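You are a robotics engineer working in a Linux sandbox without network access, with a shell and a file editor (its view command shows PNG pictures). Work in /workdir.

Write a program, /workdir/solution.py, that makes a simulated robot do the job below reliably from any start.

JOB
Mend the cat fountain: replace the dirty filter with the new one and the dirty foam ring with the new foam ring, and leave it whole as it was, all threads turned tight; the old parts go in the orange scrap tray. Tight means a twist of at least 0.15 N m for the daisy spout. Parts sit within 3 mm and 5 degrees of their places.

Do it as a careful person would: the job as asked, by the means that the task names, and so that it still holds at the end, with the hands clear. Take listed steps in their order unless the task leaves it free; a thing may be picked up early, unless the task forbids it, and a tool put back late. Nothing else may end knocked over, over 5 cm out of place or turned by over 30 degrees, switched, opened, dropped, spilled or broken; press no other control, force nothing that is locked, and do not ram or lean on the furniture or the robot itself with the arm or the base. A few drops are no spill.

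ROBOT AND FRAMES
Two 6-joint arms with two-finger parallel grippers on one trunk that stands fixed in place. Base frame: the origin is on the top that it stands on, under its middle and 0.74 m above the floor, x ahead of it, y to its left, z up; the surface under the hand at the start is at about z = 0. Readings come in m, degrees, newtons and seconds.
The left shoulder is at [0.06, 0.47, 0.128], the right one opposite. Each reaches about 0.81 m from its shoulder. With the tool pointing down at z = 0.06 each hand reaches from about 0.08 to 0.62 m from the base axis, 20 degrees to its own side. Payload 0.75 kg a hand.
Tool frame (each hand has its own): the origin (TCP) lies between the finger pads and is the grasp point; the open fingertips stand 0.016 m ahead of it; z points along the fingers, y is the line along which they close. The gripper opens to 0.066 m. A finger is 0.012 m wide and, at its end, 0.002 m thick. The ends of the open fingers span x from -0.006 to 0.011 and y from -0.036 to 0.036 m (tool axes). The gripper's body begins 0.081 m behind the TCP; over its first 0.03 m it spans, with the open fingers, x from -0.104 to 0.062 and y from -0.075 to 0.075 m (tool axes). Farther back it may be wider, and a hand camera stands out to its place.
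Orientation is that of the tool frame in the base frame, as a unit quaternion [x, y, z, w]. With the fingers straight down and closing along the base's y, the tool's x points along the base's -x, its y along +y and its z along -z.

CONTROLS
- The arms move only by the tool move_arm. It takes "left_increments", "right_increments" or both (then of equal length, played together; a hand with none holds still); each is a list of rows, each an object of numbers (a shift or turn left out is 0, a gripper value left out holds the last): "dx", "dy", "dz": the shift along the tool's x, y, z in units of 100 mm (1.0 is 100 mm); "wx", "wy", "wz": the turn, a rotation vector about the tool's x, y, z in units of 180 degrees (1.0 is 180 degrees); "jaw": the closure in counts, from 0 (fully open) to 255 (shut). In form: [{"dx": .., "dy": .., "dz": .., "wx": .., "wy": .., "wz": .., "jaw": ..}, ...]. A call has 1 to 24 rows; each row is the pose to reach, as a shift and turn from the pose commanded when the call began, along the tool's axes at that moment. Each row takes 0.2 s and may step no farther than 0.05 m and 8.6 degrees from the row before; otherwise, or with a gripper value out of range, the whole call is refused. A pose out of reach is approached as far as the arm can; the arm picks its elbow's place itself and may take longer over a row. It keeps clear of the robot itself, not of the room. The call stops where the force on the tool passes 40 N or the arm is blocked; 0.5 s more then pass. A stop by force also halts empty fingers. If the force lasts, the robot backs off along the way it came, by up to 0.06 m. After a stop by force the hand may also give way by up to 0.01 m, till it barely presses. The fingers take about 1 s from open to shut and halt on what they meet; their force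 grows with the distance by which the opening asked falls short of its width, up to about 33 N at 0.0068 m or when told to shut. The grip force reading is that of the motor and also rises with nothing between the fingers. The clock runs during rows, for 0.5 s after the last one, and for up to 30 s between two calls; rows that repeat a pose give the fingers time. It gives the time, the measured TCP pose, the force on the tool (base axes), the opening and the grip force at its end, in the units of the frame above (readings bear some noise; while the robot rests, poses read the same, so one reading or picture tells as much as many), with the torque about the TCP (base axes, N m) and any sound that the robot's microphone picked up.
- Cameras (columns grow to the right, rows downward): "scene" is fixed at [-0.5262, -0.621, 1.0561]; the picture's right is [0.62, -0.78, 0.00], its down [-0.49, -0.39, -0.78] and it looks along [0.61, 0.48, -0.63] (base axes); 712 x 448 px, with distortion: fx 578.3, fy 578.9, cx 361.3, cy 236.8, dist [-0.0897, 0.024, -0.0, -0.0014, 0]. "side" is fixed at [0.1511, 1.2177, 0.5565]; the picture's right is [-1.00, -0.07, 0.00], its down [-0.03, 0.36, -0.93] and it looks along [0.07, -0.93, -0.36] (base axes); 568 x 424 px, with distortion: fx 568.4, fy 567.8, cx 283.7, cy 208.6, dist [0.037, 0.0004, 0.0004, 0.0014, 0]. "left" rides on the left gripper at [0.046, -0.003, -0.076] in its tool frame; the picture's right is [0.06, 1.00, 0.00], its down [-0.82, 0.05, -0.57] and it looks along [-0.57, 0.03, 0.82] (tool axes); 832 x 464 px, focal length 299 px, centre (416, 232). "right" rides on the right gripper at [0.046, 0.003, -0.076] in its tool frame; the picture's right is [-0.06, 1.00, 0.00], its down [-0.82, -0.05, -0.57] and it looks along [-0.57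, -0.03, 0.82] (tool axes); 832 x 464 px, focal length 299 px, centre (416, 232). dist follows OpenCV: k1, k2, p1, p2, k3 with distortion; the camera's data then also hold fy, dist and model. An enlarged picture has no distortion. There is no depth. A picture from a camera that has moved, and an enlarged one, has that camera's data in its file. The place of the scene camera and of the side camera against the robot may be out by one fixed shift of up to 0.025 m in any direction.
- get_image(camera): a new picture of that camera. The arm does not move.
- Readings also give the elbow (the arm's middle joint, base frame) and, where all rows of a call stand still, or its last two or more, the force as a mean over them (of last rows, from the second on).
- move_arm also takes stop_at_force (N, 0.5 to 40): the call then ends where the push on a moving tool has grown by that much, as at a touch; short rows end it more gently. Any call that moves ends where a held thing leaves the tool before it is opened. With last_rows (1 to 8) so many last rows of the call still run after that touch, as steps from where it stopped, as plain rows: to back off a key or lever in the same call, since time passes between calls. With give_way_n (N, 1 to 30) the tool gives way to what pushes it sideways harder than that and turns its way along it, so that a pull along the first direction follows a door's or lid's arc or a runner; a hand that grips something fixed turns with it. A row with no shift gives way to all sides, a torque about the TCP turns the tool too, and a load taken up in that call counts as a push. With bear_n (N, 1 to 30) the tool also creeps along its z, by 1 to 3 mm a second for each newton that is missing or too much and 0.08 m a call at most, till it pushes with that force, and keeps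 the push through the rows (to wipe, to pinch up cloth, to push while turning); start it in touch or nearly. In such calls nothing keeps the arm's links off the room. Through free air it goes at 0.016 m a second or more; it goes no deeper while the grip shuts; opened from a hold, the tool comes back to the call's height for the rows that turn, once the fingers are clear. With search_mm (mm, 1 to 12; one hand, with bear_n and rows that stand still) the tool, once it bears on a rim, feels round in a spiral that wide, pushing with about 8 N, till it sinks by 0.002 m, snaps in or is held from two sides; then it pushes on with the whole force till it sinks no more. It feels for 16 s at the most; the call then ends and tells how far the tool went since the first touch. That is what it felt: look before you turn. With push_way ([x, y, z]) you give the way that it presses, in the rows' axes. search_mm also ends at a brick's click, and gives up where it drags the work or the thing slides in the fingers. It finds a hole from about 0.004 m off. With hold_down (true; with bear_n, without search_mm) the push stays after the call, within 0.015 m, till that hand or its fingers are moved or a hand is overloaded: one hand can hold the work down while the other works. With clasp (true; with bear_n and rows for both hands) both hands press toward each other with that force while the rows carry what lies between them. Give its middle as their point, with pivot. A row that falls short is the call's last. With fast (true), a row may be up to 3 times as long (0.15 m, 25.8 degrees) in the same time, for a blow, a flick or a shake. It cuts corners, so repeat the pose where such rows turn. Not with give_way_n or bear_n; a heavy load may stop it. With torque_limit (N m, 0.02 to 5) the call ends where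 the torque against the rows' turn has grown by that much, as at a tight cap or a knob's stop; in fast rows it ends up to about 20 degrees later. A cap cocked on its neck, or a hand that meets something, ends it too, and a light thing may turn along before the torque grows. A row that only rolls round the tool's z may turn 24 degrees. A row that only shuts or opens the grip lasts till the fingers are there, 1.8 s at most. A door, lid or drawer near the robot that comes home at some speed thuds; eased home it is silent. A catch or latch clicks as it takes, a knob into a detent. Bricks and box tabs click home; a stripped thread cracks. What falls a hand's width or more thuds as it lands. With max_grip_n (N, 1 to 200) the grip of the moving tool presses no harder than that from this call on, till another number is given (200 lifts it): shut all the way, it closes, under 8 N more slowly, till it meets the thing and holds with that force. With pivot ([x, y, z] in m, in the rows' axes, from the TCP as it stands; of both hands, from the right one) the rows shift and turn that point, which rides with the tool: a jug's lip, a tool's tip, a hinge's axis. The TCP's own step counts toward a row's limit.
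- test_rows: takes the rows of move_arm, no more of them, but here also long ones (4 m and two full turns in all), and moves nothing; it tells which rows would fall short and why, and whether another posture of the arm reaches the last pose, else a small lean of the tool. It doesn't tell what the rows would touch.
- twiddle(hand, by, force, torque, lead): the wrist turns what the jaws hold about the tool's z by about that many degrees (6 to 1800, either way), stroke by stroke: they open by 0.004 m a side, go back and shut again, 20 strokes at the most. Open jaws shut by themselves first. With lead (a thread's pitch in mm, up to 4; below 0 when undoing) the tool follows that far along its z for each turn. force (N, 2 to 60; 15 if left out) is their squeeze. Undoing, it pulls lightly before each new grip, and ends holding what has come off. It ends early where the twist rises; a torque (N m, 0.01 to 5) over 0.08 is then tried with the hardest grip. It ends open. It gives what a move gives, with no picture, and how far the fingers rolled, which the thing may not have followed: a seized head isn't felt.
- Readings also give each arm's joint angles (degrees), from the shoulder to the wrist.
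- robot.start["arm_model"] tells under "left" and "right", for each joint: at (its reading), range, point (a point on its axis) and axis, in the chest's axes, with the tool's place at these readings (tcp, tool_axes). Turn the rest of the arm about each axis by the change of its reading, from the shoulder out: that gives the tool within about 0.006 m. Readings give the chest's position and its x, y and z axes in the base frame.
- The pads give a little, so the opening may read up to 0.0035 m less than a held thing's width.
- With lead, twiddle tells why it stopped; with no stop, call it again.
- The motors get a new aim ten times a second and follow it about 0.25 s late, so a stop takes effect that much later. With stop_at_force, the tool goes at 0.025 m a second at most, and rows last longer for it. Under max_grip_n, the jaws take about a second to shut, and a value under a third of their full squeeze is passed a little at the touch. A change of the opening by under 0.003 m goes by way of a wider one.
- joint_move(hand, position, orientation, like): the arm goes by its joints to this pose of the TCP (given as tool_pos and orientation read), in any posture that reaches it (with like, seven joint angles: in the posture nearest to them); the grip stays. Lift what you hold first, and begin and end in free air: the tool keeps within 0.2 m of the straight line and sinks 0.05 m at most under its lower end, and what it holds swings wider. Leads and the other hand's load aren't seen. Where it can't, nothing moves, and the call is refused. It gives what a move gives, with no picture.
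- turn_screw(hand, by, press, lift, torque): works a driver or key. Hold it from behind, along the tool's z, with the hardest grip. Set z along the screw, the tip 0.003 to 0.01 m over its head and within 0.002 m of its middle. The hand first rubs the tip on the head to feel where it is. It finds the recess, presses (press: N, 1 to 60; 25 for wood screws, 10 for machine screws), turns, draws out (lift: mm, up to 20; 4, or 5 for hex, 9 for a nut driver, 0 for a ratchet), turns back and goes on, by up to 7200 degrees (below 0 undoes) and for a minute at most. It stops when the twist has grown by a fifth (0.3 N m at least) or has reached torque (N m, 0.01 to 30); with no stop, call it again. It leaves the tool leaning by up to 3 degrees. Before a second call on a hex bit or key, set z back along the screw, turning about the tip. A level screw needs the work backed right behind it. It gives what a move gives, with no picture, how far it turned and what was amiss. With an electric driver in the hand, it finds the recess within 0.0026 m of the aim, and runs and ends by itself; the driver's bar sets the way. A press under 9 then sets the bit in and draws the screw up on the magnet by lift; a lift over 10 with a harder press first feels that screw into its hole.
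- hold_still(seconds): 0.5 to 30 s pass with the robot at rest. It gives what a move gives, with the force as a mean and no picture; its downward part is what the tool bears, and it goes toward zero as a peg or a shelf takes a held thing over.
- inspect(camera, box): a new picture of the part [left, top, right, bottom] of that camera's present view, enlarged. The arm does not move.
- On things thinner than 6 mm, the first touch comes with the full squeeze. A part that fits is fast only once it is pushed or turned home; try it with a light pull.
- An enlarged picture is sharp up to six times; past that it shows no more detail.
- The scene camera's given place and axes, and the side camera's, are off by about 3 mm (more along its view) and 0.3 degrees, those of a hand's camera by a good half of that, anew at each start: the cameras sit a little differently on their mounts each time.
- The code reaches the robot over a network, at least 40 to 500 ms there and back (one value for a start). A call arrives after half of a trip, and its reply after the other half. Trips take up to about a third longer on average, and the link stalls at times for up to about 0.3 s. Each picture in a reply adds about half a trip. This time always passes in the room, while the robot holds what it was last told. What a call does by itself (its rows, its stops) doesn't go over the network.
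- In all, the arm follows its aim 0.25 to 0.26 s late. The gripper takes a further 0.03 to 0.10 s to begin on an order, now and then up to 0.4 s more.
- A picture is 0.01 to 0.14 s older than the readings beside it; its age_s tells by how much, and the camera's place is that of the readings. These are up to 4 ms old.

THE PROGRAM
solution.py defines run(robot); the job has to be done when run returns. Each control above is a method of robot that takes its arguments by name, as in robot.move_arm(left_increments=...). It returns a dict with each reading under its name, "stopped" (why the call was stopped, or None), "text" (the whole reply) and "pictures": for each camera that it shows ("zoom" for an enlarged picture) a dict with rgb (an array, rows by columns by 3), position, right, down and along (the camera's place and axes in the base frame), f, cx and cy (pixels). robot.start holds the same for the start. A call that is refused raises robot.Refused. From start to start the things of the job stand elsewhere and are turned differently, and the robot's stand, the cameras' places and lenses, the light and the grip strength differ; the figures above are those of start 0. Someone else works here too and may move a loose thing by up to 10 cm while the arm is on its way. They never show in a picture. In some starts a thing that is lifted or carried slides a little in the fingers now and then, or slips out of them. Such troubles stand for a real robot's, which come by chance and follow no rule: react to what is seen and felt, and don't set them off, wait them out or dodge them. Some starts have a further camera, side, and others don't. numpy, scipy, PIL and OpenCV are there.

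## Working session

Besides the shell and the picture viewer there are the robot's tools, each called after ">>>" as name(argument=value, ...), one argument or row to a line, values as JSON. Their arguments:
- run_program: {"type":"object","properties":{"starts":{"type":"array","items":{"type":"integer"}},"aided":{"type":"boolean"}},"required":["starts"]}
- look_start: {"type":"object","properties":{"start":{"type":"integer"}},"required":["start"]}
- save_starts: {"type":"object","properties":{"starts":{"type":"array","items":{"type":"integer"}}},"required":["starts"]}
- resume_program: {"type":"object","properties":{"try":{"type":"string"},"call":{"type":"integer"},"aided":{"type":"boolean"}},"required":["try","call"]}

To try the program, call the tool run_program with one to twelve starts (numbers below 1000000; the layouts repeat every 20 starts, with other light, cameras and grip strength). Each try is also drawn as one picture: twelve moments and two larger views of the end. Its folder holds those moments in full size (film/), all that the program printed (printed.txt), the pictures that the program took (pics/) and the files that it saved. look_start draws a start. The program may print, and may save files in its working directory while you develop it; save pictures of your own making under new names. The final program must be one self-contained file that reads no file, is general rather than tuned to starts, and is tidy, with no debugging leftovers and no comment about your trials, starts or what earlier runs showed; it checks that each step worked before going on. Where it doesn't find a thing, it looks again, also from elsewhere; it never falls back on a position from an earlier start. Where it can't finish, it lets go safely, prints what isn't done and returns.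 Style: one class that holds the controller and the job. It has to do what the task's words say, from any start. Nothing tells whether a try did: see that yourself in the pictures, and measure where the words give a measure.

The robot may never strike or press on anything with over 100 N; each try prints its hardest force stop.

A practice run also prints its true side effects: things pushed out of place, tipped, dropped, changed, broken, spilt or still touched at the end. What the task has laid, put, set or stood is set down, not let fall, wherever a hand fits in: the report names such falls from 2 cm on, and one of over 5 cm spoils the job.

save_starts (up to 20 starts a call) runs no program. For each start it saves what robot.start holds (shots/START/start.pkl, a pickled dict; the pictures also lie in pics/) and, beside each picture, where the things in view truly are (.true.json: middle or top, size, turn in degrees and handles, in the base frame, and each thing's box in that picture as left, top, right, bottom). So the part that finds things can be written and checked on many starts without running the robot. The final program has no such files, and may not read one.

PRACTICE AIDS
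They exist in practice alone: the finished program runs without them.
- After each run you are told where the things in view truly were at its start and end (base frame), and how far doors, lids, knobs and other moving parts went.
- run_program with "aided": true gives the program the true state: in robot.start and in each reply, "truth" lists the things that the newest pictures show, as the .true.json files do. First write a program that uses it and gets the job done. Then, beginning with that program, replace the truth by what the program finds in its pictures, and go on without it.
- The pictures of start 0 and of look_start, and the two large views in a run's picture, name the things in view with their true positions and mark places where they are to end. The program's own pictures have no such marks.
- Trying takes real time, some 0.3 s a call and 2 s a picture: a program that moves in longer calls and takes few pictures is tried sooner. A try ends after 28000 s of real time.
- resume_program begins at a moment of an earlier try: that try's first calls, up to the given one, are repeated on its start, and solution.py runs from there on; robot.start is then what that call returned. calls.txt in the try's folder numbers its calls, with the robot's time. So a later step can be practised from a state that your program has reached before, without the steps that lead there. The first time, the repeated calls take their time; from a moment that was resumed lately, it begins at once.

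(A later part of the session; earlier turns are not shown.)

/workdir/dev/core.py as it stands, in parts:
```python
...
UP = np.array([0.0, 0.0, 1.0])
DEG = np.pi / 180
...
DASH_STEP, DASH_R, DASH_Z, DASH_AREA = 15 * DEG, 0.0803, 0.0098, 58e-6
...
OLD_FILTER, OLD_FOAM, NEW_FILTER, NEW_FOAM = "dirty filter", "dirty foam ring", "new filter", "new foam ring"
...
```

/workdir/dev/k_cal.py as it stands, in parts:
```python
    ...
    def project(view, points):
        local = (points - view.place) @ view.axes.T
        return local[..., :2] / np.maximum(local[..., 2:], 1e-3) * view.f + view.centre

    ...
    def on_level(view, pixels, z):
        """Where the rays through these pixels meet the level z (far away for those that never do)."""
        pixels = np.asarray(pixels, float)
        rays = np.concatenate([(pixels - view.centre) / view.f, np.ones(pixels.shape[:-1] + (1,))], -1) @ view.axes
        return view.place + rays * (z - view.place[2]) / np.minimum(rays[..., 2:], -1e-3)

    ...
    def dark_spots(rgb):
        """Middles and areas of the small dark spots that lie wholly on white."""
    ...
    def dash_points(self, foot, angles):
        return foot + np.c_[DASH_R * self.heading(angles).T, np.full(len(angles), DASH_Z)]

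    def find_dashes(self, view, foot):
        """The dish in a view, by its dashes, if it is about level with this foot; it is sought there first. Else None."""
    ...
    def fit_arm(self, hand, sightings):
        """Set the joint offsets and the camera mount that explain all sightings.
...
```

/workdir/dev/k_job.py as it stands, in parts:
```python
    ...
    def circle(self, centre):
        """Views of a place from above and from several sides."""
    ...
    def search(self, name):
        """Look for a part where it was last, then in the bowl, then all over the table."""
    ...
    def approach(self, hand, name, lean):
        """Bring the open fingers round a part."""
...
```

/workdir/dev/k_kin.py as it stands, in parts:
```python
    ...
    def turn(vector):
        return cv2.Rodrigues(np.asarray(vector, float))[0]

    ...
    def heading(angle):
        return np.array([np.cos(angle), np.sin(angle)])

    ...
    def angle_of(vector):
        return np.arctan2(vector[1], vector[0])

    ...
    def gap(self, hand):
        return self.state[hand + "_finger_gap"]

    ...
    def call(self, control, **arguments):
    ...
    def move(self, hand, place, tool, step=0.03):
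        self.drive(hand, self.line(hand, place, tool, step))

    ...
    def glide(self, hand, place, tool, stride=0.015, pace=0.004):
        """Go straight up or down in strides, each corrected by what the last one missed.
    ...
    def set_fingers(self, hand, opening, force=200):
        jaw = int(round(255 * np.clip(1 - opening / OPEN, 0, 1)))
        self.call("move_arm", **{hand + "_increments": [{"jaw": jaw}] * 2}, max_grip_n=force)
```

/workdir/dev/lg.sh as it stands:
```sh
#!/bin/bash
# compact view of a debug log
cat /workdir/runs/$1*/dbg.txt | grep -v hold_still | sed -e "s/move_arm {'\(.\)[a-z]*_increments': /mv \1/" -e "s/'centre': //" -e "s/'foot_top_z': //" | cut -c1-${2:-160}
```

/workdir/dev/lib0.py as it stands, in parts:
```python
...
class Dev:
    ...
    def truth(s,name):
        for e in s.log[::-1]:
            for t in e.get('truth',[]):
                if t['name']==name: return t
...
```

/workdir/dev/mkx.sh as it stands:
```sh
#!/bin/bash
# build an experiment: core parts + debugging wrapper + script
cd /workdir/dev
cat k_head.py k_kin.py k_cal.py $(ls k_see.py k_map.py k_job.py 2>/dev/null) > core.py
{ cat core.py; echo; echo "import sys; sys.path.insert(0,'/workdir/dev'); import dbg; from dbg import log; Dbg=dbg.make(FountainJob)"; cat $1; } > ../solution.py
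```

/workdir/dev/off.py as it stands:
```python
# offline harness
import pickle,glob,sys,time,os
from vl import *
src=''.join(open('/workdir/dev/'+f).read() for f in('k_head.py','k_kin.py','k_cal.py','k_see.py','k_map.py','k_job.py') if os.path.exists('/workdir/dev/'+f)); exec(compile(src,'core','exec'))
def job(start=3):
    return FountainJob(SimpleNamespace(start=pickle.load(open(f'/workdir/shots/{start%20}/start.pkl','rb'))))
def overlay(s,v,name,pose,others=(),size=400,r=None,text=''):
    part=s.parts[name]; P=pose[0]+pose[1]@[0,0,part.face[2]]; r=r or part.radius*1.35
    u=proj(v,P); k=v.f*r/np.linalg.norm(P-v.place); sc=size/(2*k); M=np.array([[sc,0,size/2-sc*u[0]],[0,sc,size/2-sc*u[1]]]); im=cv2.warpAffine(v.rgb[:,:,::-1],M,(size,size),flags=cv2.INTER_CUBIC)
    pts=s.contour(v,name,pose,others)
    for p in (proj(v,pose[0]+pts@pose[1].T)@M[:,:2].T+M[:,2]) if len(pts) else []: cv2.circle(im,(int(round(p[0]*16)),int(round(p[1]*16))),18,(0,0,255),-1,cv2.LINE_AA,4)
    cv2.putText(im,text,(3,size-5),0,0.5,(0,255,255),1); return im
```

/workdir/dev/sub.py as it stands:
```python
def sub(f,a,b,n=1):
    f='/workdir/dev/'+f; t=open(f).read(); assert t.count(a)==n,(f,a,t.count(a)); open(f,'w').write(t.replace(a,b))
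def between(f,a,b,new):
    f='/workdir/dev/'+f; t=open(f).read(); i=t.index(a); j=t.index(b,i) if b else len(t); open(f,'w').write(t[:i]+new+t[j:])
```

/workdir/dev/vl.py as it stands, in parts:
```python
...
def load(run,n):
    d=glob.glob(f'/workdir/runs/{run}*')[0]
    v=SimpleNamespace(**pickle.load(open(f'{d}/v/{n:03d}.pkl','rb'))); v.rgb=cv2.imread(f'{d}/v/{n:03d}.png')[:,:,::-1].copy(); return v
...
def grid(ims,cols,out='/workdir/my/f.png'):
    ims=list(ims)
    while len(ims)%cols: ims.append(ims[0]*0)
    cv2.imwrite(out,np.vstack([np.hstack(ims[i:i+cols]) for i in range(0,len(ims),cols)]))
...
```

```bash
cd /workdir/dev; cat > v1.py <<'E'
from vl import *
import sys,glob
r=sys.argv[1]; hand=sys.argv[2]; a,b=int(sys.argv[3]),int(sys.argv[4]); cols=int(sys.argv[5]) if len(sys.argv)>5 else 4
fs=sorted(int(f.split('/')[-1][:-4]) for f in glob.glob(f'/workdir/runs/{r}/v/*.png')); ims=[]; W=1560//cols
for n in fs:
    if a<=n<=b:
        v=load(r,n)
        if hand in('any',v.hand):
            im=cv2.resize(v.rgb[:,:,::-1],(W,W*464//832),interpolation=cv2.INTER_AREA); cv2.putText(im,f'{n}',(5,im.shape[0]-6),0,0.6,(0,255,255),2); ims.append(im)
grid(ims[:cols*5],cols)
E
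python v1.py 022_start9 right 20 50 3; ./lg.sh 022_start9 100 | awk '/#22 /,/#50 /' | grep "mv r"
```

```text
#23 t=47 mv r11} p [210.5  63.1 198.4] tilt [4.2 9. ] yaw -245 F [-7.1, -25.5, -9.7] Mz 0.03 gap 66.
#26 t=52 mv r6} p [216.3  33.2 191. ] tilt [-7.4 -3.3] yaw -248 F [1.5, 2.1, 3.9] Mz 0.06 gap 66.0 0
#29 t=56 mv r6} p [189.8  25.5 182.4] tilt [ 1.3 -9. ] yaw -259 F [7.5, 31.3, 7.4] Mz 0.07 gap 66.0 
#32 t=61 mv r9} p [ 167.6 -118.7  182.9] tilt [-7.7 19.4] yaw -266 F [6.1, 13.1, 3.6] Mz 0.07 gap 66
#35 t=66 mv r8} p [209.3  31.4 219. ] tilt [8.2 0.5] yaw -255 F [-6.0, -26.7, -12.3] Mz 0.01 gap 66.
#38 t=70 mv r7} p [251.   71.5 178.7] tilt [4.1 6.1] yaw -229 F [-8.0, -24.0, -7.5] Mz -0.06 gap 66.
#41 t=75 mv r8} p [212.1  26.  172.6] tilt [-7.5 -4. ] yaw -250 F [9.9, 30.1, 6.6] Mz 0.01 gap 66.0 
#44 t=80 mv r9} p [ 148.8 -183.3  245.4] tilt [ 0.5 -1.2] yaw 73 F [4.7, 12.3, 5.6] Mz 0.02 gap 66.0
#45 t=84 mv r14} p [ 277.8 -468.5  279.3] tilt [0.1 0. ] yaw 0 F [7.2, 1.3, 3.5] Mz 0.02 gap 66.0 0.
#79 t=147 mv r18} p [ 122.8 -178.2  295.1] tilt [ 4.6 17.5] yaw 78 F [-1.1, -9.3, -8.0] Mz 0.03 gap 
#81 t=150 mv r8} p [ 237.9 -271.6  297.5] tilt [8.1 8.1] yaw 48 F [-0.3, 1.4, -8.1] Mz 0.01 gap 66.0
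#83 t=154 mv r9} p [ 286.2 -409.6  300.6] tilt [3.6 0.8] yaw 15 F [4.8, 1.9, -0.4] Mz 0.02 gap 66.0 
#85 t=157 mv r8} p [ 285.9 -553.4  298.6] tilt [ 5.1 -1.4] yaw -20 F [3.0, 0.0, 4.9] Mz -0.01 gap 66
#87 t=163 mv r21} p [  95.1 -179.6  238.2] tilt [ 3.8 23.9] yaw 83 F [1.6, 4.1, 5.0] Mz -0.01 gap 66
#90 t=169 mv r12} p [191.   85.1 198. ] tilt [3.8 8.8] yaw -243 F [-6.7, -27.6, -11.1] Mz 0.01 gap 6
#93 t=173 mv r5} p [210.3  28.5 182.8] tilt [-8.7 -1.1] yaw -245 F [9.6, 28.4, 6.5] Mz -0.07 gap 66.
#96 t=177 mv r6} p [191.7 -41.8 189.8] tilt [-0.4  2.3] yaw -257 F [6.9, 19.1, 5.4] Mz 0.03 gap 66.0
#99 t=182 mv r7} p [ 155.6 -128.9  185.1] tilt [-8.4 22.5] yaw -264 F [5.0, 12.7, 4.0] Mz 0.05 gap 6
#102 t=187 mv r10} p [213.8  42.  241.4] tilt [7.4 2.5] yaw -242 F [-0.7, -5.4, 0.9] Mz 0.04 gap 66.
#105 t=191 mv r6} p [239.1  69.9 174.3] tilt [3.7 6.3] yaw -228 F [-6.4, -16.1, -5.0] Mz -0.05 gap 6
#108 t=196 mv r8} p [200.9  21.8 172. ] tilt [-7.4 -4.3] yaw -249 F [5.1, 20.1, 2.8] Mz -0.02 gap 66
#111 t=201 mv r10} p [ 141.5 -179.3  244.8] tilt [ 0.7 -1.1] yaw 74 F [3.0, 12.8, 5.2] Mz 0.05 gap 6
#112 t=205 mv r14} p [ 278.9 -469.8  280.2] tilt [ 0.3 -0. ] yaw -0 F [9.7, 1.1, 5.8] Mz -0.03 gap 6
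#146 t=268 mv r17} p [ 121.1 -178.2  293.1] tilt [ 4.6 17.5] yaw 78 F [-1.0, -10.0, -8.5] Mz -0.04 g
#148 t=271 mv r8} p [ 237.9 -271.3  297.9] tilt [8.5 8.2] yaw 48 F [1.4, 2.8, -5.2] Mz -0.06 gap 66.
#150 t=274 mv r9} p [ 284.9 -409.6  298.9] tilt [3.5 0.8] yaw 15 F [-0.3, 0.4, -6.9] Mz 0.01 gap 66.
#152 t=277 mv r8} p [ 287.8 -551.   297.2] tilt [ 4.9 -1.3] yaw -20 F [-1.8, 1.6, -2.6] Mz -0.02 gap
#154 t=284 mv r21} p [  94.4 -177.   237.3] tilt [ 3.8 23.7] yaw 83 F [2.0, 8.0, 6.5] Mz 0.03 gap 66
#157 t=289 mv r12} p [190.9  82.2 197.6] tilt [4.  8.8] yaw -242 F [-6.4, -27.8, -11.4] Mz 0.04 gap 
#160 t=293 mv r5} p [211.4  27.  182.9] tilt [-8.9 -1.1] yaw -245 F [9.3, 28.9, 6.5] Mz -0.06 gap 66
#163 t=298 mv r6} p [191.3 -41.3 189. ] tilt [-0.4  2.2] yaw -257 F [5.9, 18.7, 4.8] Mz 0.05 gap 66.
#166 t=302 mv r7} p [ 155.3 -129.4  184.2] tilt [-8.7 22.1] yaw -264 F [5.6, 12.6, 3.6] Mz 0.08 gap 
#169 t=307 mv r10} p [214.5  40.8 242. ] tilt [7.6 2.2] yaw -242 F [-2.2, -9.9, -4.1] Mz 0.02 gap 66
#172 t=312 mv r6} p [240.   69.1 178. ] tilt [3.9 6.2] yaw -228 F [-3.0, -7.1, -0.1] Mz -0.08 gap 66
#175 t=316 mv r8} p [200.7  22.3 173.5] tilt [-7.7 -4.6] yaw -249 F [3.2, 10.4, -1.6] Mz -0.01 gap 6
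#178 t=321 mv r10} p [ 143.5 -182.1  245.3] tilt [ 0.8 -1.3] yaw 74 F [4.1, 12.8, 4.7] Mz 0.05 gap 6
#179 t=325 mv r14} p [ 278.4 -468.8  278.5] tilt [ 0.2 -0. ] yaw -0 F [11.3, 1.1, 6.7] Mz -0.07 gap 
#206 t=373 mv r1} p [ 278.1 -469.5  276.9] tilt [-0.3  0.1] yaw -0 F [-9.1, 0.9, -9.4] Mz -0.02 gap 
#217 t=398 mv r18} p [ 121.5 -176.2  294.5] tilt [ 4.5 17.5] yaw 78 F [-0.6, -9.2, -7.8] Mz -0.02 ga
#219 t=401 mv r8} p [ 238.7 -270.8  298.7] tilt [8.4 8.3] yaw 48 F [1.7, 2.1, -4.7] Mz -0.08 gap 66.
#221 t=405 mv r9} p [ 285.8 -408.1  300.2] tilt [3.5 0.8] yaw 15 F [2.8, 0.6, -5.6] Mz -0.04 gap 66.
#223 t=408 mv r8} p [ 285.6 -552.8  299.8] tilt [ 5.2 -1.6] yaw -20 F [0.2, 2.1, 2.1] Mz 0.01 gap 66
#225 t=414 mv r21} p [  95.9 -176.5  238.2] tilt [ 3.9 23.9] yaw 83 F [0.0, 3.5, 3.9] Mz -0.01 gap 6
#228 t=420 mv r12} p [191.7  83.4 197.7] tilt [4.1 8.9] yaw -243 F [-6.3, -27.3, -10.1] Mz 0.03 gap 
#231 t=424 mv r5} p [211.7  27.6 182.8] tilt [-9. -1.] yaw -245 F [10.6, 29.0, 7.0] Mz -0.1 gap 66.0
#234 t=428 mv r6} p [192.7 -42.8 190.3] tilt [-0.4  2.4] yaw -257 F [6.2, 18.3, 4.4] Mz 0.05 gap 66.
#237 t=432 mv r7} p [ 156.  -128.9  186. ] tilt [-8.6 22.3] yaw -263 F [5.9, 11.6, 3.8] Mz 0.13 gap 
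#240 t=438 mv r10} p [212.8  40.9 241.8] tilt [7.4 2.4] yaw -242 F [-4.7, -16.2, -6.0] Mz 0.01 gap 6
#243 t=442 mv r6} p [240.7  68.8 175.8] tilt [3.7 6.1] yaw -228 F [-9.1, -26.8, -8.7] Mz -0.03 gap 6
#246 t=447 mv r8} p [199.8  22.8 172.5] tilt [-7.5 -4.3] yaw -249 F [8.5, 29.7, 8.1] Mz 0.05 gap 66.
#249 t=452 mv r10} p [ 142.8 -181.5  246. ] tilt [ 0.6 -1.1] yaw 74 F [4.6, 12.3, 4.4] Mz 0.04 gap 6
#250 t=455 mv r14} p [ 277.9 -469.6  280.2] tilt [0.3 0. ] yaw 0 F [10.3, 1.3, 6.1] Mz -0.09 gap 66.
#284 t=518 mv r17} p [ 121.5 -177.4  293.2] tilt [ 4.7 17.8] yaw 78 F [-1.4, -8.5, -7.7] Mz -0.03 ga
#286 t=522 mv r8} p [ 238.4 -272.8  300. ] tilt [8.5 8.1] yaw 48 F [1.4, 2.4, -5.1] Mz -0.05 gap 66.
#288 t=525 mv r9} p [ 285.  -408.5  300.4] tilt [3.7 0.7] yaw 15 F [3.8, 2.2, 0.1] Mz -0.01 gap 66.0
#290 t=528 mv r8} p [ 286.8 -551.6  298.2] tilt [ 4.7 -1.4] yaw -20 F [3.4, 0.3, 4.8] Mz -0.01 gap 6
#292 t=534 mv r21} p [  93.4 -177.1  235.9] tilt [ 3.7 23.6] yaw 83 F [1.5, 6.7, 6.2] Mz -0.01 gap 6
#295 t=540 mv r12} p [190.8  83.8 198. ] tilt [3.8 8.9] yaw -243 F [-6.2, -27.3, -10.6] Mz 0.01 gap 
#298 t=544 mv r5} p [210.6  27.1 183.7] tilt [-9.  -0.9] yaw -245 F [10.4, 28.6, 7.5] Mz -0.09 gap 6
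#301 t=548 mv r6} p [191.3 -42.  188.2] tilt [-0.5  2.1] yaw -257 F [5.9, 18.5, 5.8] Mz 0.06 gap 66.
#304 t=553 mv r7} p [168.4 -95.2 183.4] tilt [-8.  19.2] yaw -266 F [5.5, 14.3, 3.8] Mz 0.08 gap 66.
#307 t=558 mv r8} p [196.8  29.1 219.5] tilt [7.9 0.8] yaw -253 F [-6.8, -26.1, -12.9] Mz 0.0 gap 66
#310 t=562 mv r7} p [251.5  71.2 177. ] tilt [4.2 6.1] yaw -229 F [-9.1, -25.8, -8.5] Mz -0.01 gap 6
#313 t=567 mv r8} p [212.   25.4 172.9] tilt [-7.4 -3.9] yaw -250 F [10.3, 28.7, 8.3] Mz 0.05 gap 66
#316 t=572 mv r9} p [ 149.2 -183.   246.5] tilt [ 0.6 -1.1] yaw 73 F [4.8, 11.5, 5.5] Mz 0.03 gap 66
#317 t=576 mv r14} p [ 278.4 -470.   280.5] tilt [ 0.2 -0. ] yaw 0 F [10.1, 1.3, 5.0] Mz -0.04 gap 6
```

View /workdir/my/f.png

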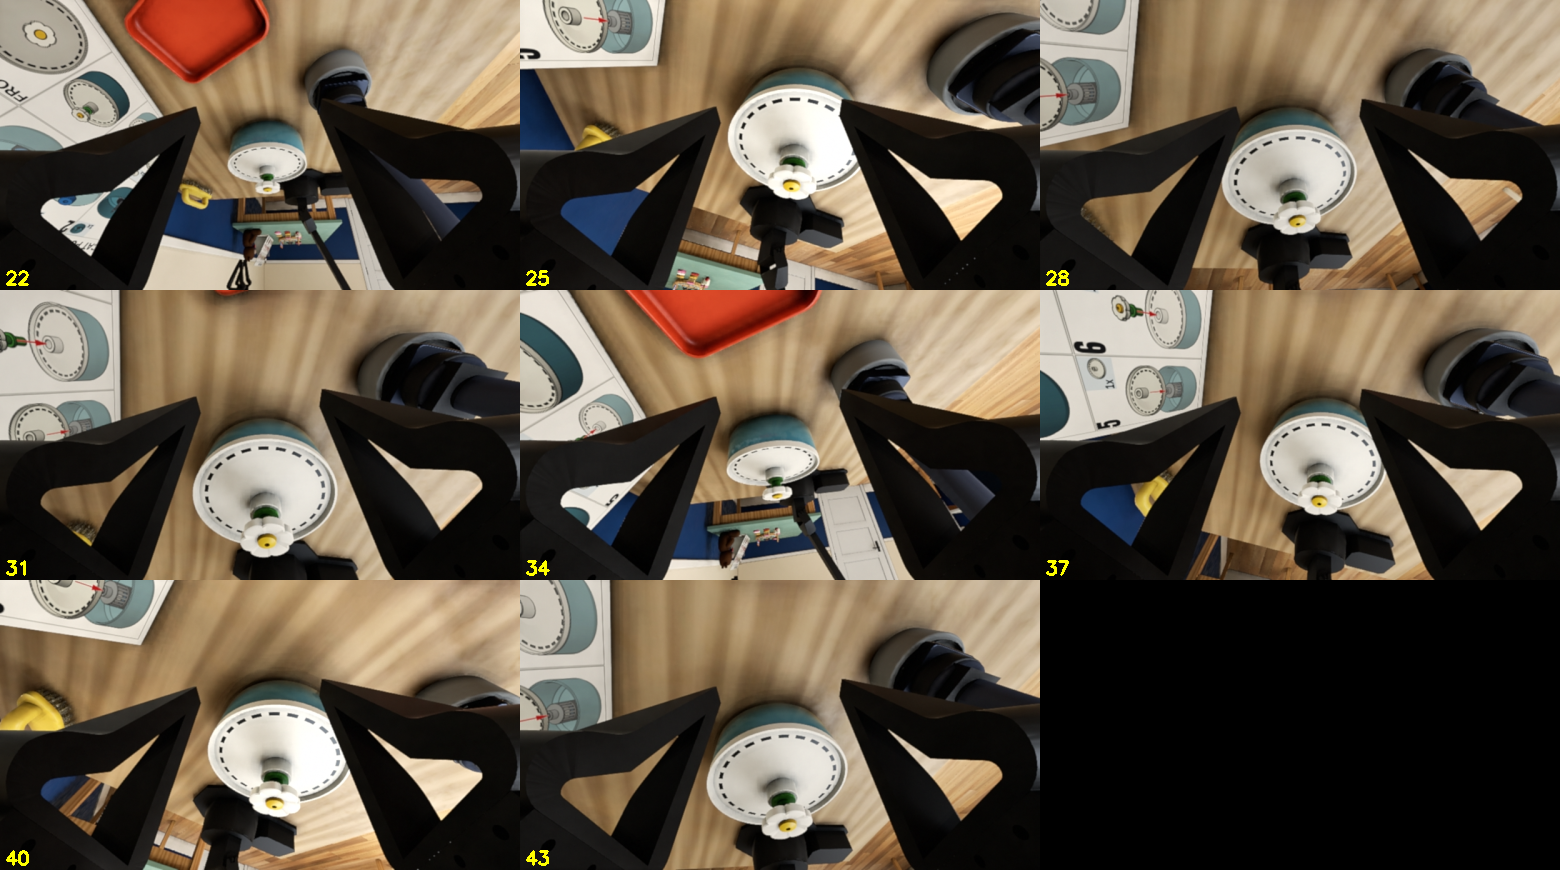

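```bash
cd /workdir/dev; cat > t2.py <<'E'
from off import *
s=job(9); ims=[]
for n in (22,25,28,31,34,37,40,43):
    v=load('022_start9',n); sp=s.dark_spots(v.rgb); f=s.find_dashes(v,np.r_[0.155,0.183,0.064])
    pts=s.on_level(v,sp[:,:2],0.064+DASH_Z); near=np.linalg.norm(pts[:,:2]-[0.15,0.183],axis=1)<0.14
    r,d=(s.on_level(v,sp[:,:2]+st,0.064+DASH_Z) for st in((1,0),(0,1))); sz=sp[:,2]*np.abs(np.cross(r-pts,d-pts)[:,2])/DASH_AREA
    print(n,len(sp),near.sum(),f and len(f.pixels),sz[near].round(2))
    c=sp[near,:2].mean(0) if near.any() else np.array([416,260]); k=3.0; M=np.array([[k,0,195-k*c[0]/1*0.6],[0,k,195-k*c[1]]]); k=1.7; M=np.array([[k,0,195-k*430],[0,k,195-k*270]])
    im=cv2.warpAffine(v.rgb[:,:,::-1],M,(390,390),flags=cv2.INTER_CUBIC)
    for p in sp[:,:2]@M[:,:2].T+M[:,2]: cv2.circle(im,(int(p[0]),int(p[1])),2,(0,0,255),-1)
    if f:
        for p in f.pixels@M[:,:2].T+M[:,2]: cv2.circle(im,(int(p[0]),int(p[1])),7,(0,200,0),1)
    ims.append(im)
grid(ims,4)
E
python t2.py
```

```text
22 45 7 None [ 0.47  0.44  0.49  0.42  0.46  6.55 24.49]
25 39 20 6 [ 0.78  0.78  0.74  0.79  0.66  0.69  0.78  0.75  0.7   0.67  5.78  0.67 11.47  0.45  0.54 11.66  0.47  0.59  0.51  0.54]
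28 41 25 7 [ 0.73  0.68  0.68  0.75  0.61  0.74  0.56 16.44  0.76  0.56  0.74  0.49  6.44  0.72  0.48  0.69 14.49  0.53  0.46  0.72  0.52  0.64  0.17  0.59  0.32]
31 62 25 11 [ 0.79  0.79  0.8   0.76  0.8   0.71  0.78  0.69 16.87  0.81  0.63  0.77  5.69  0.64  0.7   0.65 13.49  0.75  0.6   0.72  0.67  0.19  0.67  0.3   0.49]
34 30 12 9 [ 0.44  0.48  0.53  0.27  0.49  0.45  0.49  0.38  0.5  11.38  0.4   1.37]
37 61 23 9 [ 0.79  0.81  0.78  0.74  0.74  0.81  0.67  0.77  0.82  0.65  0.78  0.57  5.6  14.51  0.78  0.6  10.19  0.83  0.61  0.65  0.63  0.72  0.58]
40 39 25 20 [ 0.71  0.71  0.8   0.63  0.82  0.78  0.57  0.82  0.52  0.8   0.43  8.06  0.74  0.47  0.66 16.16 16.95  0.39  0.62  0.41  0.62  0.82  0.41  0.77  0.43]
43 44 26 10 [ 0.73  0.7   0.81  0.67  0.8   0.66 20.01  0.8   0.61  0.79  0.64  0.83  0.59  7.1   0.8   0.58 20.    0.55  0.78  0.56  0.74  0.68  0.29  0.63  0.46  0.24]
```

View /workdir/my/f.png

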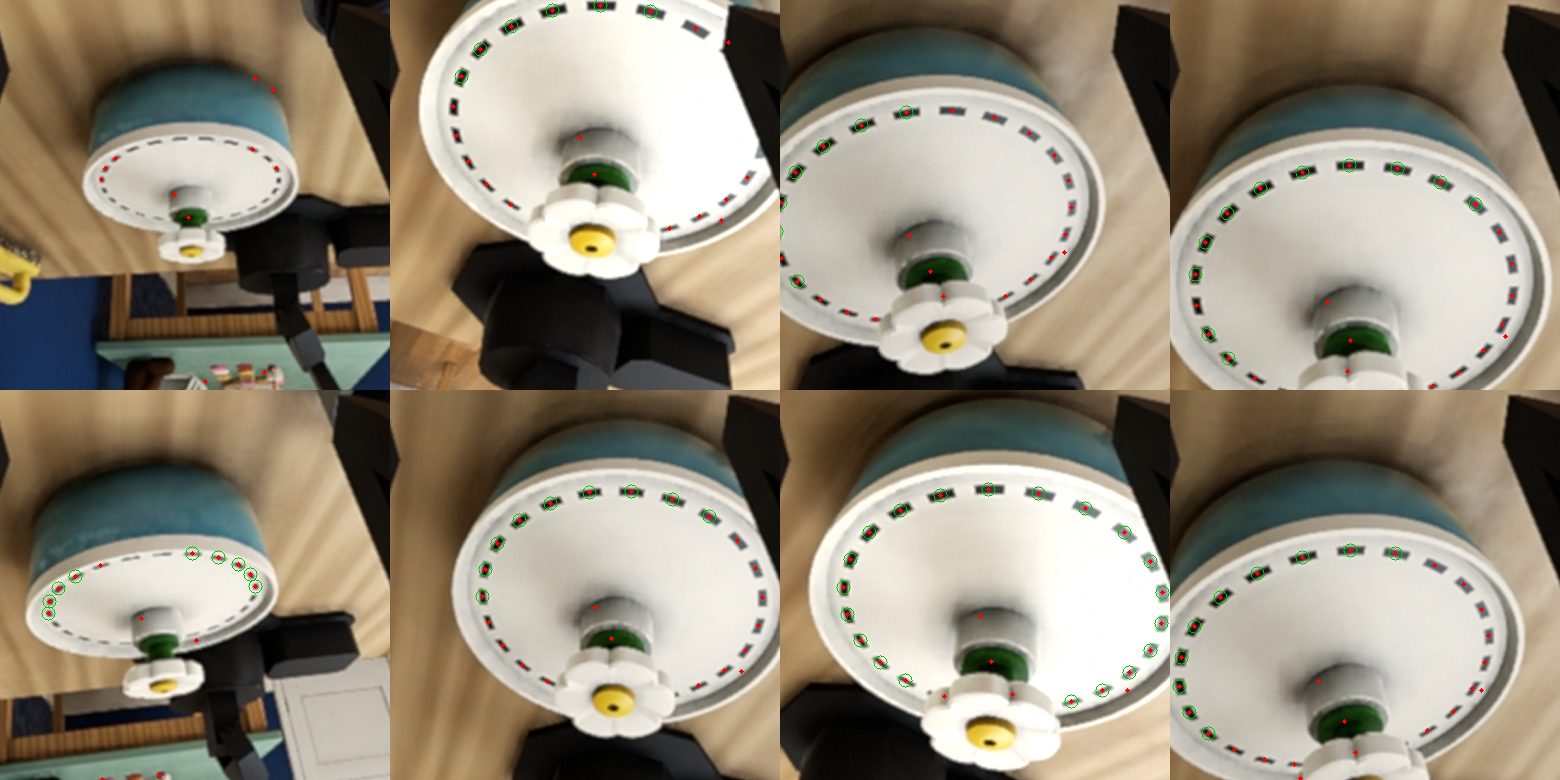

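```bash
cd /workdir/dev; cp k_cal.py k_cal_v2.py; python - <<'E'
from sub import *
between('k_cal.py','    def find_dashes(','    def fit_arm(','''    def find_dashes(self, view, foot):
        """The dish in a view, by its dashes, if it is about level with this foot; it is sought there first. Else None."""
        spots, level = self.dark_spots(view.rgb), foot[2]
        points, right, down = (self.on_level(view, spots[:, :2] + step, level + DASH_Z) for step in ((0, 0), (1, 0), (0, 1)))
        sizes = spots[:, 2] * np.abs(np.cross(right - points, down - points)[:, 2]) / DASH_AREA
        likely = (np.linalg.norm(points - view.place, axis=1) < 0.75) & (sizes > 0.35) & (sizes < 1.8)
        pixels, points, sizes = spots[likely, :2], points[likely, :2], sizes[likely]
        on_ring = np.abs(np.linalg.norm(points - foot[:2], axis=1) - DASH_R) < 0.011
        matches = [self.match_dashes(view, pixels, on_ring & (np.abs(sizes - 1) < leeway), foot, 5) for leeway in (0.3, 0.15, 0.8)]
        if len(points) >= 9 and max(len(match.pixels) if match else 0 for match in matches) < max(9, 0.8 * on_ring.sum()):
            centres = (points[:, None] + DASH_R * self.heading(np.arange(48) * np.pi / 24).T).reshape(-1, 2)
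            radii = np.linalg.norm(points - centres[:, None], axis=2)
            votes = np.maximum(0, 1 - np.abs(radii - DASH_R) / 0.012).sum(1) - 0.5 * (radii < DASH_R - 0.025).sum(1)
            for _ in range(4):
                best = votes.argmax()
                matches.append(self.match_dashes(view, pixels, np.abs(radii[best] - DASH_R) < 0.02, np.r_[centres[best], level], 9))
                if matches[-1]:
                    break
                votes[np.linalg.norm(centres - centres[best], axis=1) < 0.01] = -np.inf
        return max(filter(None, matches), key=lambda match: len(match.pixels), default=None)

    def match_dashes(self, view, spots, chosen, foot, fewest):
        """Number the chosen spots by freeing the camera's pose until they lie evenly on the ring; then take in the rest."""
        pixels, tolerance = spots[chosen], 0.35 + 0.03 / (view.place[2] - foot[2])
        if len(pixels) < fewest:
            return None

        def shifted(x):
            return SimpleNamespace(place=view.place + x[:3], axes=view.axes @ self.turn([x[3], x[4], 0]), f=view.f, centre=view.centre)

        def spokes(x):
            return (self.on_level(shifted(x), pixels, foot[2] + DASH_Z) - foot)[:, :2]

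        def misses(x, angles):
            return self.project(shifted(x), self.dash_points(foot, x[5] + angles)) - pixels

        x = least_squares(lambda y: np.r_[(np.linalg.norm(spokes(y), axis=1) - DASH_R) / 0.0005, y[2] / 0.01, y[3:] / (4 * DEG)],
                          np.zeros(5), loss="soft_l1", x_scale=0.01, max_nfev=30).x
        x = np.r_[x, np.angle(np.exp(2j * np.pi * self.angle_of(spokes(x).T) / DASH_STEP).sum()) / (2 * np.pi) * DASH_STEP]
        for stage in range(4):
            angles = np.round((self.angle_of(spokes(x).T) - x[5]) / DASH_STEP) * DASH_STEP
            if stage > 1:
                if np.mean(np.abs(misses(x, angles)).max(1) < tolerance) < 0.6:
                    return None
                pixels = spots
                angles = np.round((self.angle_of(spokes(x).T) - x[5]) / DASH_STEP) * DASH_STEP
                near = np.abs(misses(x, angles)).max(1) < 5 * tolerance
                pixels, angles = spots[near], angles[near]
            x = least_squares(lambda y: np.r_[misses(y, angles).ravel(), y[3:5]], x, loss="cauchy", f_scale=0.5, x_scale=0.01,
                              max_nfev=20).x
        good = np.abs(misses(x, angles)).max(1) < tolerance
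        if good.sum() < fewest or abs(x[2]) > 0.05 or np.abs(x[3:5]).max() > 12 * DEG:
            return None
        axes = view.axes.T @ shifted(x).axes
        middle = self.on_level(view, self.project(shifted(x), foot + UP * DASH_Z), foot[2] + DASH_Z)[:2]
        return SimpleNamespace(view=view, pixels=pixels[good], angles=x[5] + angles[good], middle=middle,
                               pose=(view.place + axes @ (foot - shifted(x).place), axes))

''')
E
cat > t3.py <<'E'
from off import *
import re
for st in (9,13,2,0,16):
    s=job(st); r=f'022_start{st}'; L=open(f'/workdir/runs/{r}/dbg.txt').read(); end=int(re.search(r'STEP 1 .*?#(\d+)',L).group(1)) if 'STEP 1 ' in L else 80
    fs=sorted(int(f.split('/')[-1][:-4]) for f in glob.glob(f'/workdir/runs/{r}/v/*.png')); out=[]; t=time.process_time()
    for n in [n for n in fs if n<=min(end,78)]:
        v=load(r,n); T=[x for x in (load(r,fs[20]).truth.get('cat fountain'),) if x][0]['centre']
        f=s.find_dashes(v,np.r_[T[0]+0.004,T[1]-0.003,0.064]); out.append(v.hand[0]+(f'{len(f.pixels)}({np.linalg.norm(f.middle-T[:2])*1e3:.0f})' if f else '-'))
    print(st,' '.join(out),'%.1fs'%(time.process_time()-t))
E
python t3.py
```

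```text
9 l12(25) l15(26) l9(28) l- r10(27) r- r- r- r- r16(11) r20(16) r19(16) r9(31) r20(18) r20(4) r20(4) l21(22) l17(5) l17(12) l18(10) l17(10) l14(10) l21(10) l12(10) l10(10) l12(9) l- l- 7.2s
13 l- l- l- l- r13(32) r- r- r- r17(16) r19(4) r- r20(11) r17(10) r18(9) l15(25) l20(4) l18(3) l17(4) l15(5) l21(5) l11(5) 4.5s
2 l17(23) l- l- l- r12(19) r20(15) r13(9) r- l20(14) l16(16) l20(20) l17(21) l- l- l- r12(19) r20(16) r13(9) r- l20(18) l16(16) l20(19) l19(17) l15(18) l20(17) l20(17) l16(16) 6.2s
0 l9(7) l15(10) l10(17) l- r15(15) r- r- r- r15(13) r19(3) r19(10) r20(10) r20(9) r20(9) r21(9) r20(9) r21(9) l19(9) l16(4) l17(6) l19(6) l18(6) l16(6) l20(6) l12(6) 7.0s
16 l11(10) l20(3) l12(7) l- r6(12) r- r- r- r20(9) r16(11) r22(2) r20(1) r21(2) r20(2) r20(2) r20(1) r20(2) l21(4) l15(7) l18(4) l18(4) l16(5) l18(4) l16(4) l21(4) l13(4) 5.4s
```

```bash
cd /workdir/dev; cat > xw.py <<'E'
def resumed(robot):
    import glob,pickle
    t=robot.start['time_s']
    for f in open('/workdir/dev/resume.txt').read().split('\n'):
        if f.strip():
            f=f.split()
            if abs(pickle.load(open(f[0],'rb'))['state']['time_s']-t)<8: return Dbg(robot,f[0]),f[1:]
    raise SystemError('no checkpoint for %s'%t)
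def rep(s,h,name,tag):
    s.call('get_image',camera=h); b=s.truths['cat fountain']; r=s.truths[name]; d=np.array(r['centre'])-b['centre']
    log('@ ',tag,'bowl',b['centre'],b.get('tilt'),b.get('yaw'),'ring',r['centre'],r.get('tilt'),r.get('yaw'),'rel r %.0f z %.0f'%(np.hypot(*d[:2])*1e3,d[2]*1e3+47),'tcp',(s.pose(h)[0]*1e3).round(1),'F',s.state[h+'_ft_force'],'M',s.state[h+'_moment'],'gap %.1f'%(s.gap(h)*1e3))
E
cat xw.py > x14.py; cat >> x14.py <<'E'
def run(robot):
    s,_=resumed(robot); h='left'; n=NEW_FOAM
    s.approach(h,n,0); rep(s,h,n,'open')
    s.set_fingers(h,0); rep(s,h,n,'shut')
    p,R=s.pose(h)
    try:
        for k in (2,4,6,8):
            s.glide(h,p+UP*k*0.001,R,stride=0.002); rep(s,h,n,f'up {k}')
        for k in range(3):
            s.call('hold_still',seconds=8); rep(s,h,n,'held')
        for ax in (0,1,2):
            for a in (8,-8,8,-8,0):
                s.move(h,p+UP*0.008,R@s.turn(np.eye(3)[ax]*a*DEG)); rep(s,h,n,f'wiggle {ax} {a}')
        for k in (12,16,20):
            s.glide(h,p+UP*k*0.001,R,stride=0.002); rep(s,h,n,f'up {k}')
    except Trouble as e: log('@',e)
E
printf '/workdir/runs/022_start8/ck385.pkl\n/workdir/runs/022_start16/ck472.pkl\n' > resume.txt; ./mkx.sh x14.py
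```

```text
(no output)
```

>>> resume_program(
  try="022_start8",
  call=385,
  aided=true,
)

```text
start 8: the program ran to its end; ended at 711 s after 93 calls; force stops 0; side effects: fount bowl is still touched; fount foam is still touched; picture: runs/023_start8/film.png
truly, at the start (base frame, m): cat fountain middle [0.186, 0.092, 0.047], turned -65.0 degrees; new foam ring middle [0.097, 0.083, 0.017], turned -99.0 degrees; new filter middle [0.092, 0.184, 0.007], turned -88.0 degrees; drinking dish middle [0.186, 0.092, 0.084], turned -65.0 degrees; daisy spout middle [0.186, 0.092, 0.111], turned -65.0 degrees; orange scrap tray top [0.31, -0.116, 0.004], turned -178.0 degrees; watering can middle [0.59, -0.56, 0.106], turned -90.0 degrees; leaflet middle [0.573, -0.157, 0.133], turned -93.0 degrees; orange scrap tray middle [0.31, -0.116, 0.013], turned -178.0 degrees; small scrubbing brush middle [0.579, 0.403, 0.042], turned -75.0 degrees
truly, at the end (base frame, m): cat fountain middle [0.184, 0.047, 0.05], turned -120.0 degrees; new foam ring middle [0.123, 0.12, 0.071], turned -154.0 degrees; new filter middle [0.092, 0.184, 0.007], turned -88.0 degrees; filter cage middle [0.362, 0.042, 0.022], turned -57.0 degrees; drinking dish middle [0.402, 0.212, 0.02], turned -56.0 degrees; daisy spout middle [0.228, 0.261, 0.03], turned -8.0 degrees; dirty filter middle [0.347, -0.114, 0.011], turned -179.0 degrees; dirty foam ring middle [0.279, -0.113, 0.013], turned 0.0 degrees; orange scrap tray top [0.31, -0.116, 0.004], turned -178.0 degrees; orange scrap tray middle [0.31, -0.116, 0.013], turned -178.0 degrees; watering can middle [0.59, -0.56, 0.106], turned -90.0 degrees
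```

>>> resume_program(
  try="022_start16",
  call=472,
  aided=true,
)

```text
start 16: the program ran to its end; ended at 789 s after 92 calls; force stops 0; side effects: fount bowl is still touched; picture: runs/024_start16/film.png
truly, at the start (base frame, m): cat fountain middle [0.246, 0.187, 0.047], turned -56.0 degrees; new foam ring middle [0.196, 0.114, 0.017], turned -79.0 degrees; drinking dish middle [0.246, 0.187, 0.084], turned -56.0 degrees; daisy spout middle [0.246, 0.187, 0.111], turned -56.0 degrees; orange scrap tray top [0.246, -0.102, 0.004], turned 119.0 degrees; watering can middle [0.59, -0.56, 0.106], turned -90.0 degrees; leaflet middle [0.516, -0.134, 0.133], turned -95.0 degrees; small scrubbing brush middle [0.579, 0.403, 0.042], turned -75.0 degrees; orange scrap tray middle [0.246, -0.102, 0.013], turned 119.0 degrees
truly, at the end (base frame, m): cat fountain middle [0.27, 0.168, 0.051], turned -51.0 degrees; new foam ring middle [0.224, 0.09, 0.025], turned -73.0 degrees; new filter middle [0.268, 0.551, 0.007], turned -45.0 degrees; filter cage middle [0.095, 0.111, 0.022], turned -52.0 degrees; drinking dish middle [0.351, 0.409, 0.02], turned -54.0 degrees; daisy spout middle [0.418, 0.212, 0.03], turned 42.0 degrees; dirty filter middle [0.23, -0.068, 0.011], turned -73.0 degrees; dirty foam ring middle [0.26, -0.135, 0.013], turned -73.0 degrees; orange scrap tray top [0.246, -0.102, 0.004], turned 119.0 degrees; orange scrap tray middle [0.246, -0.102, 0.013], turned 119.0 degrees; leaflet middle [0.516, -0.134, 0.133], turned -95.0 degrees; watering can middle [0.59, -0.56, 0.106], turned -90.0 degrees
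```

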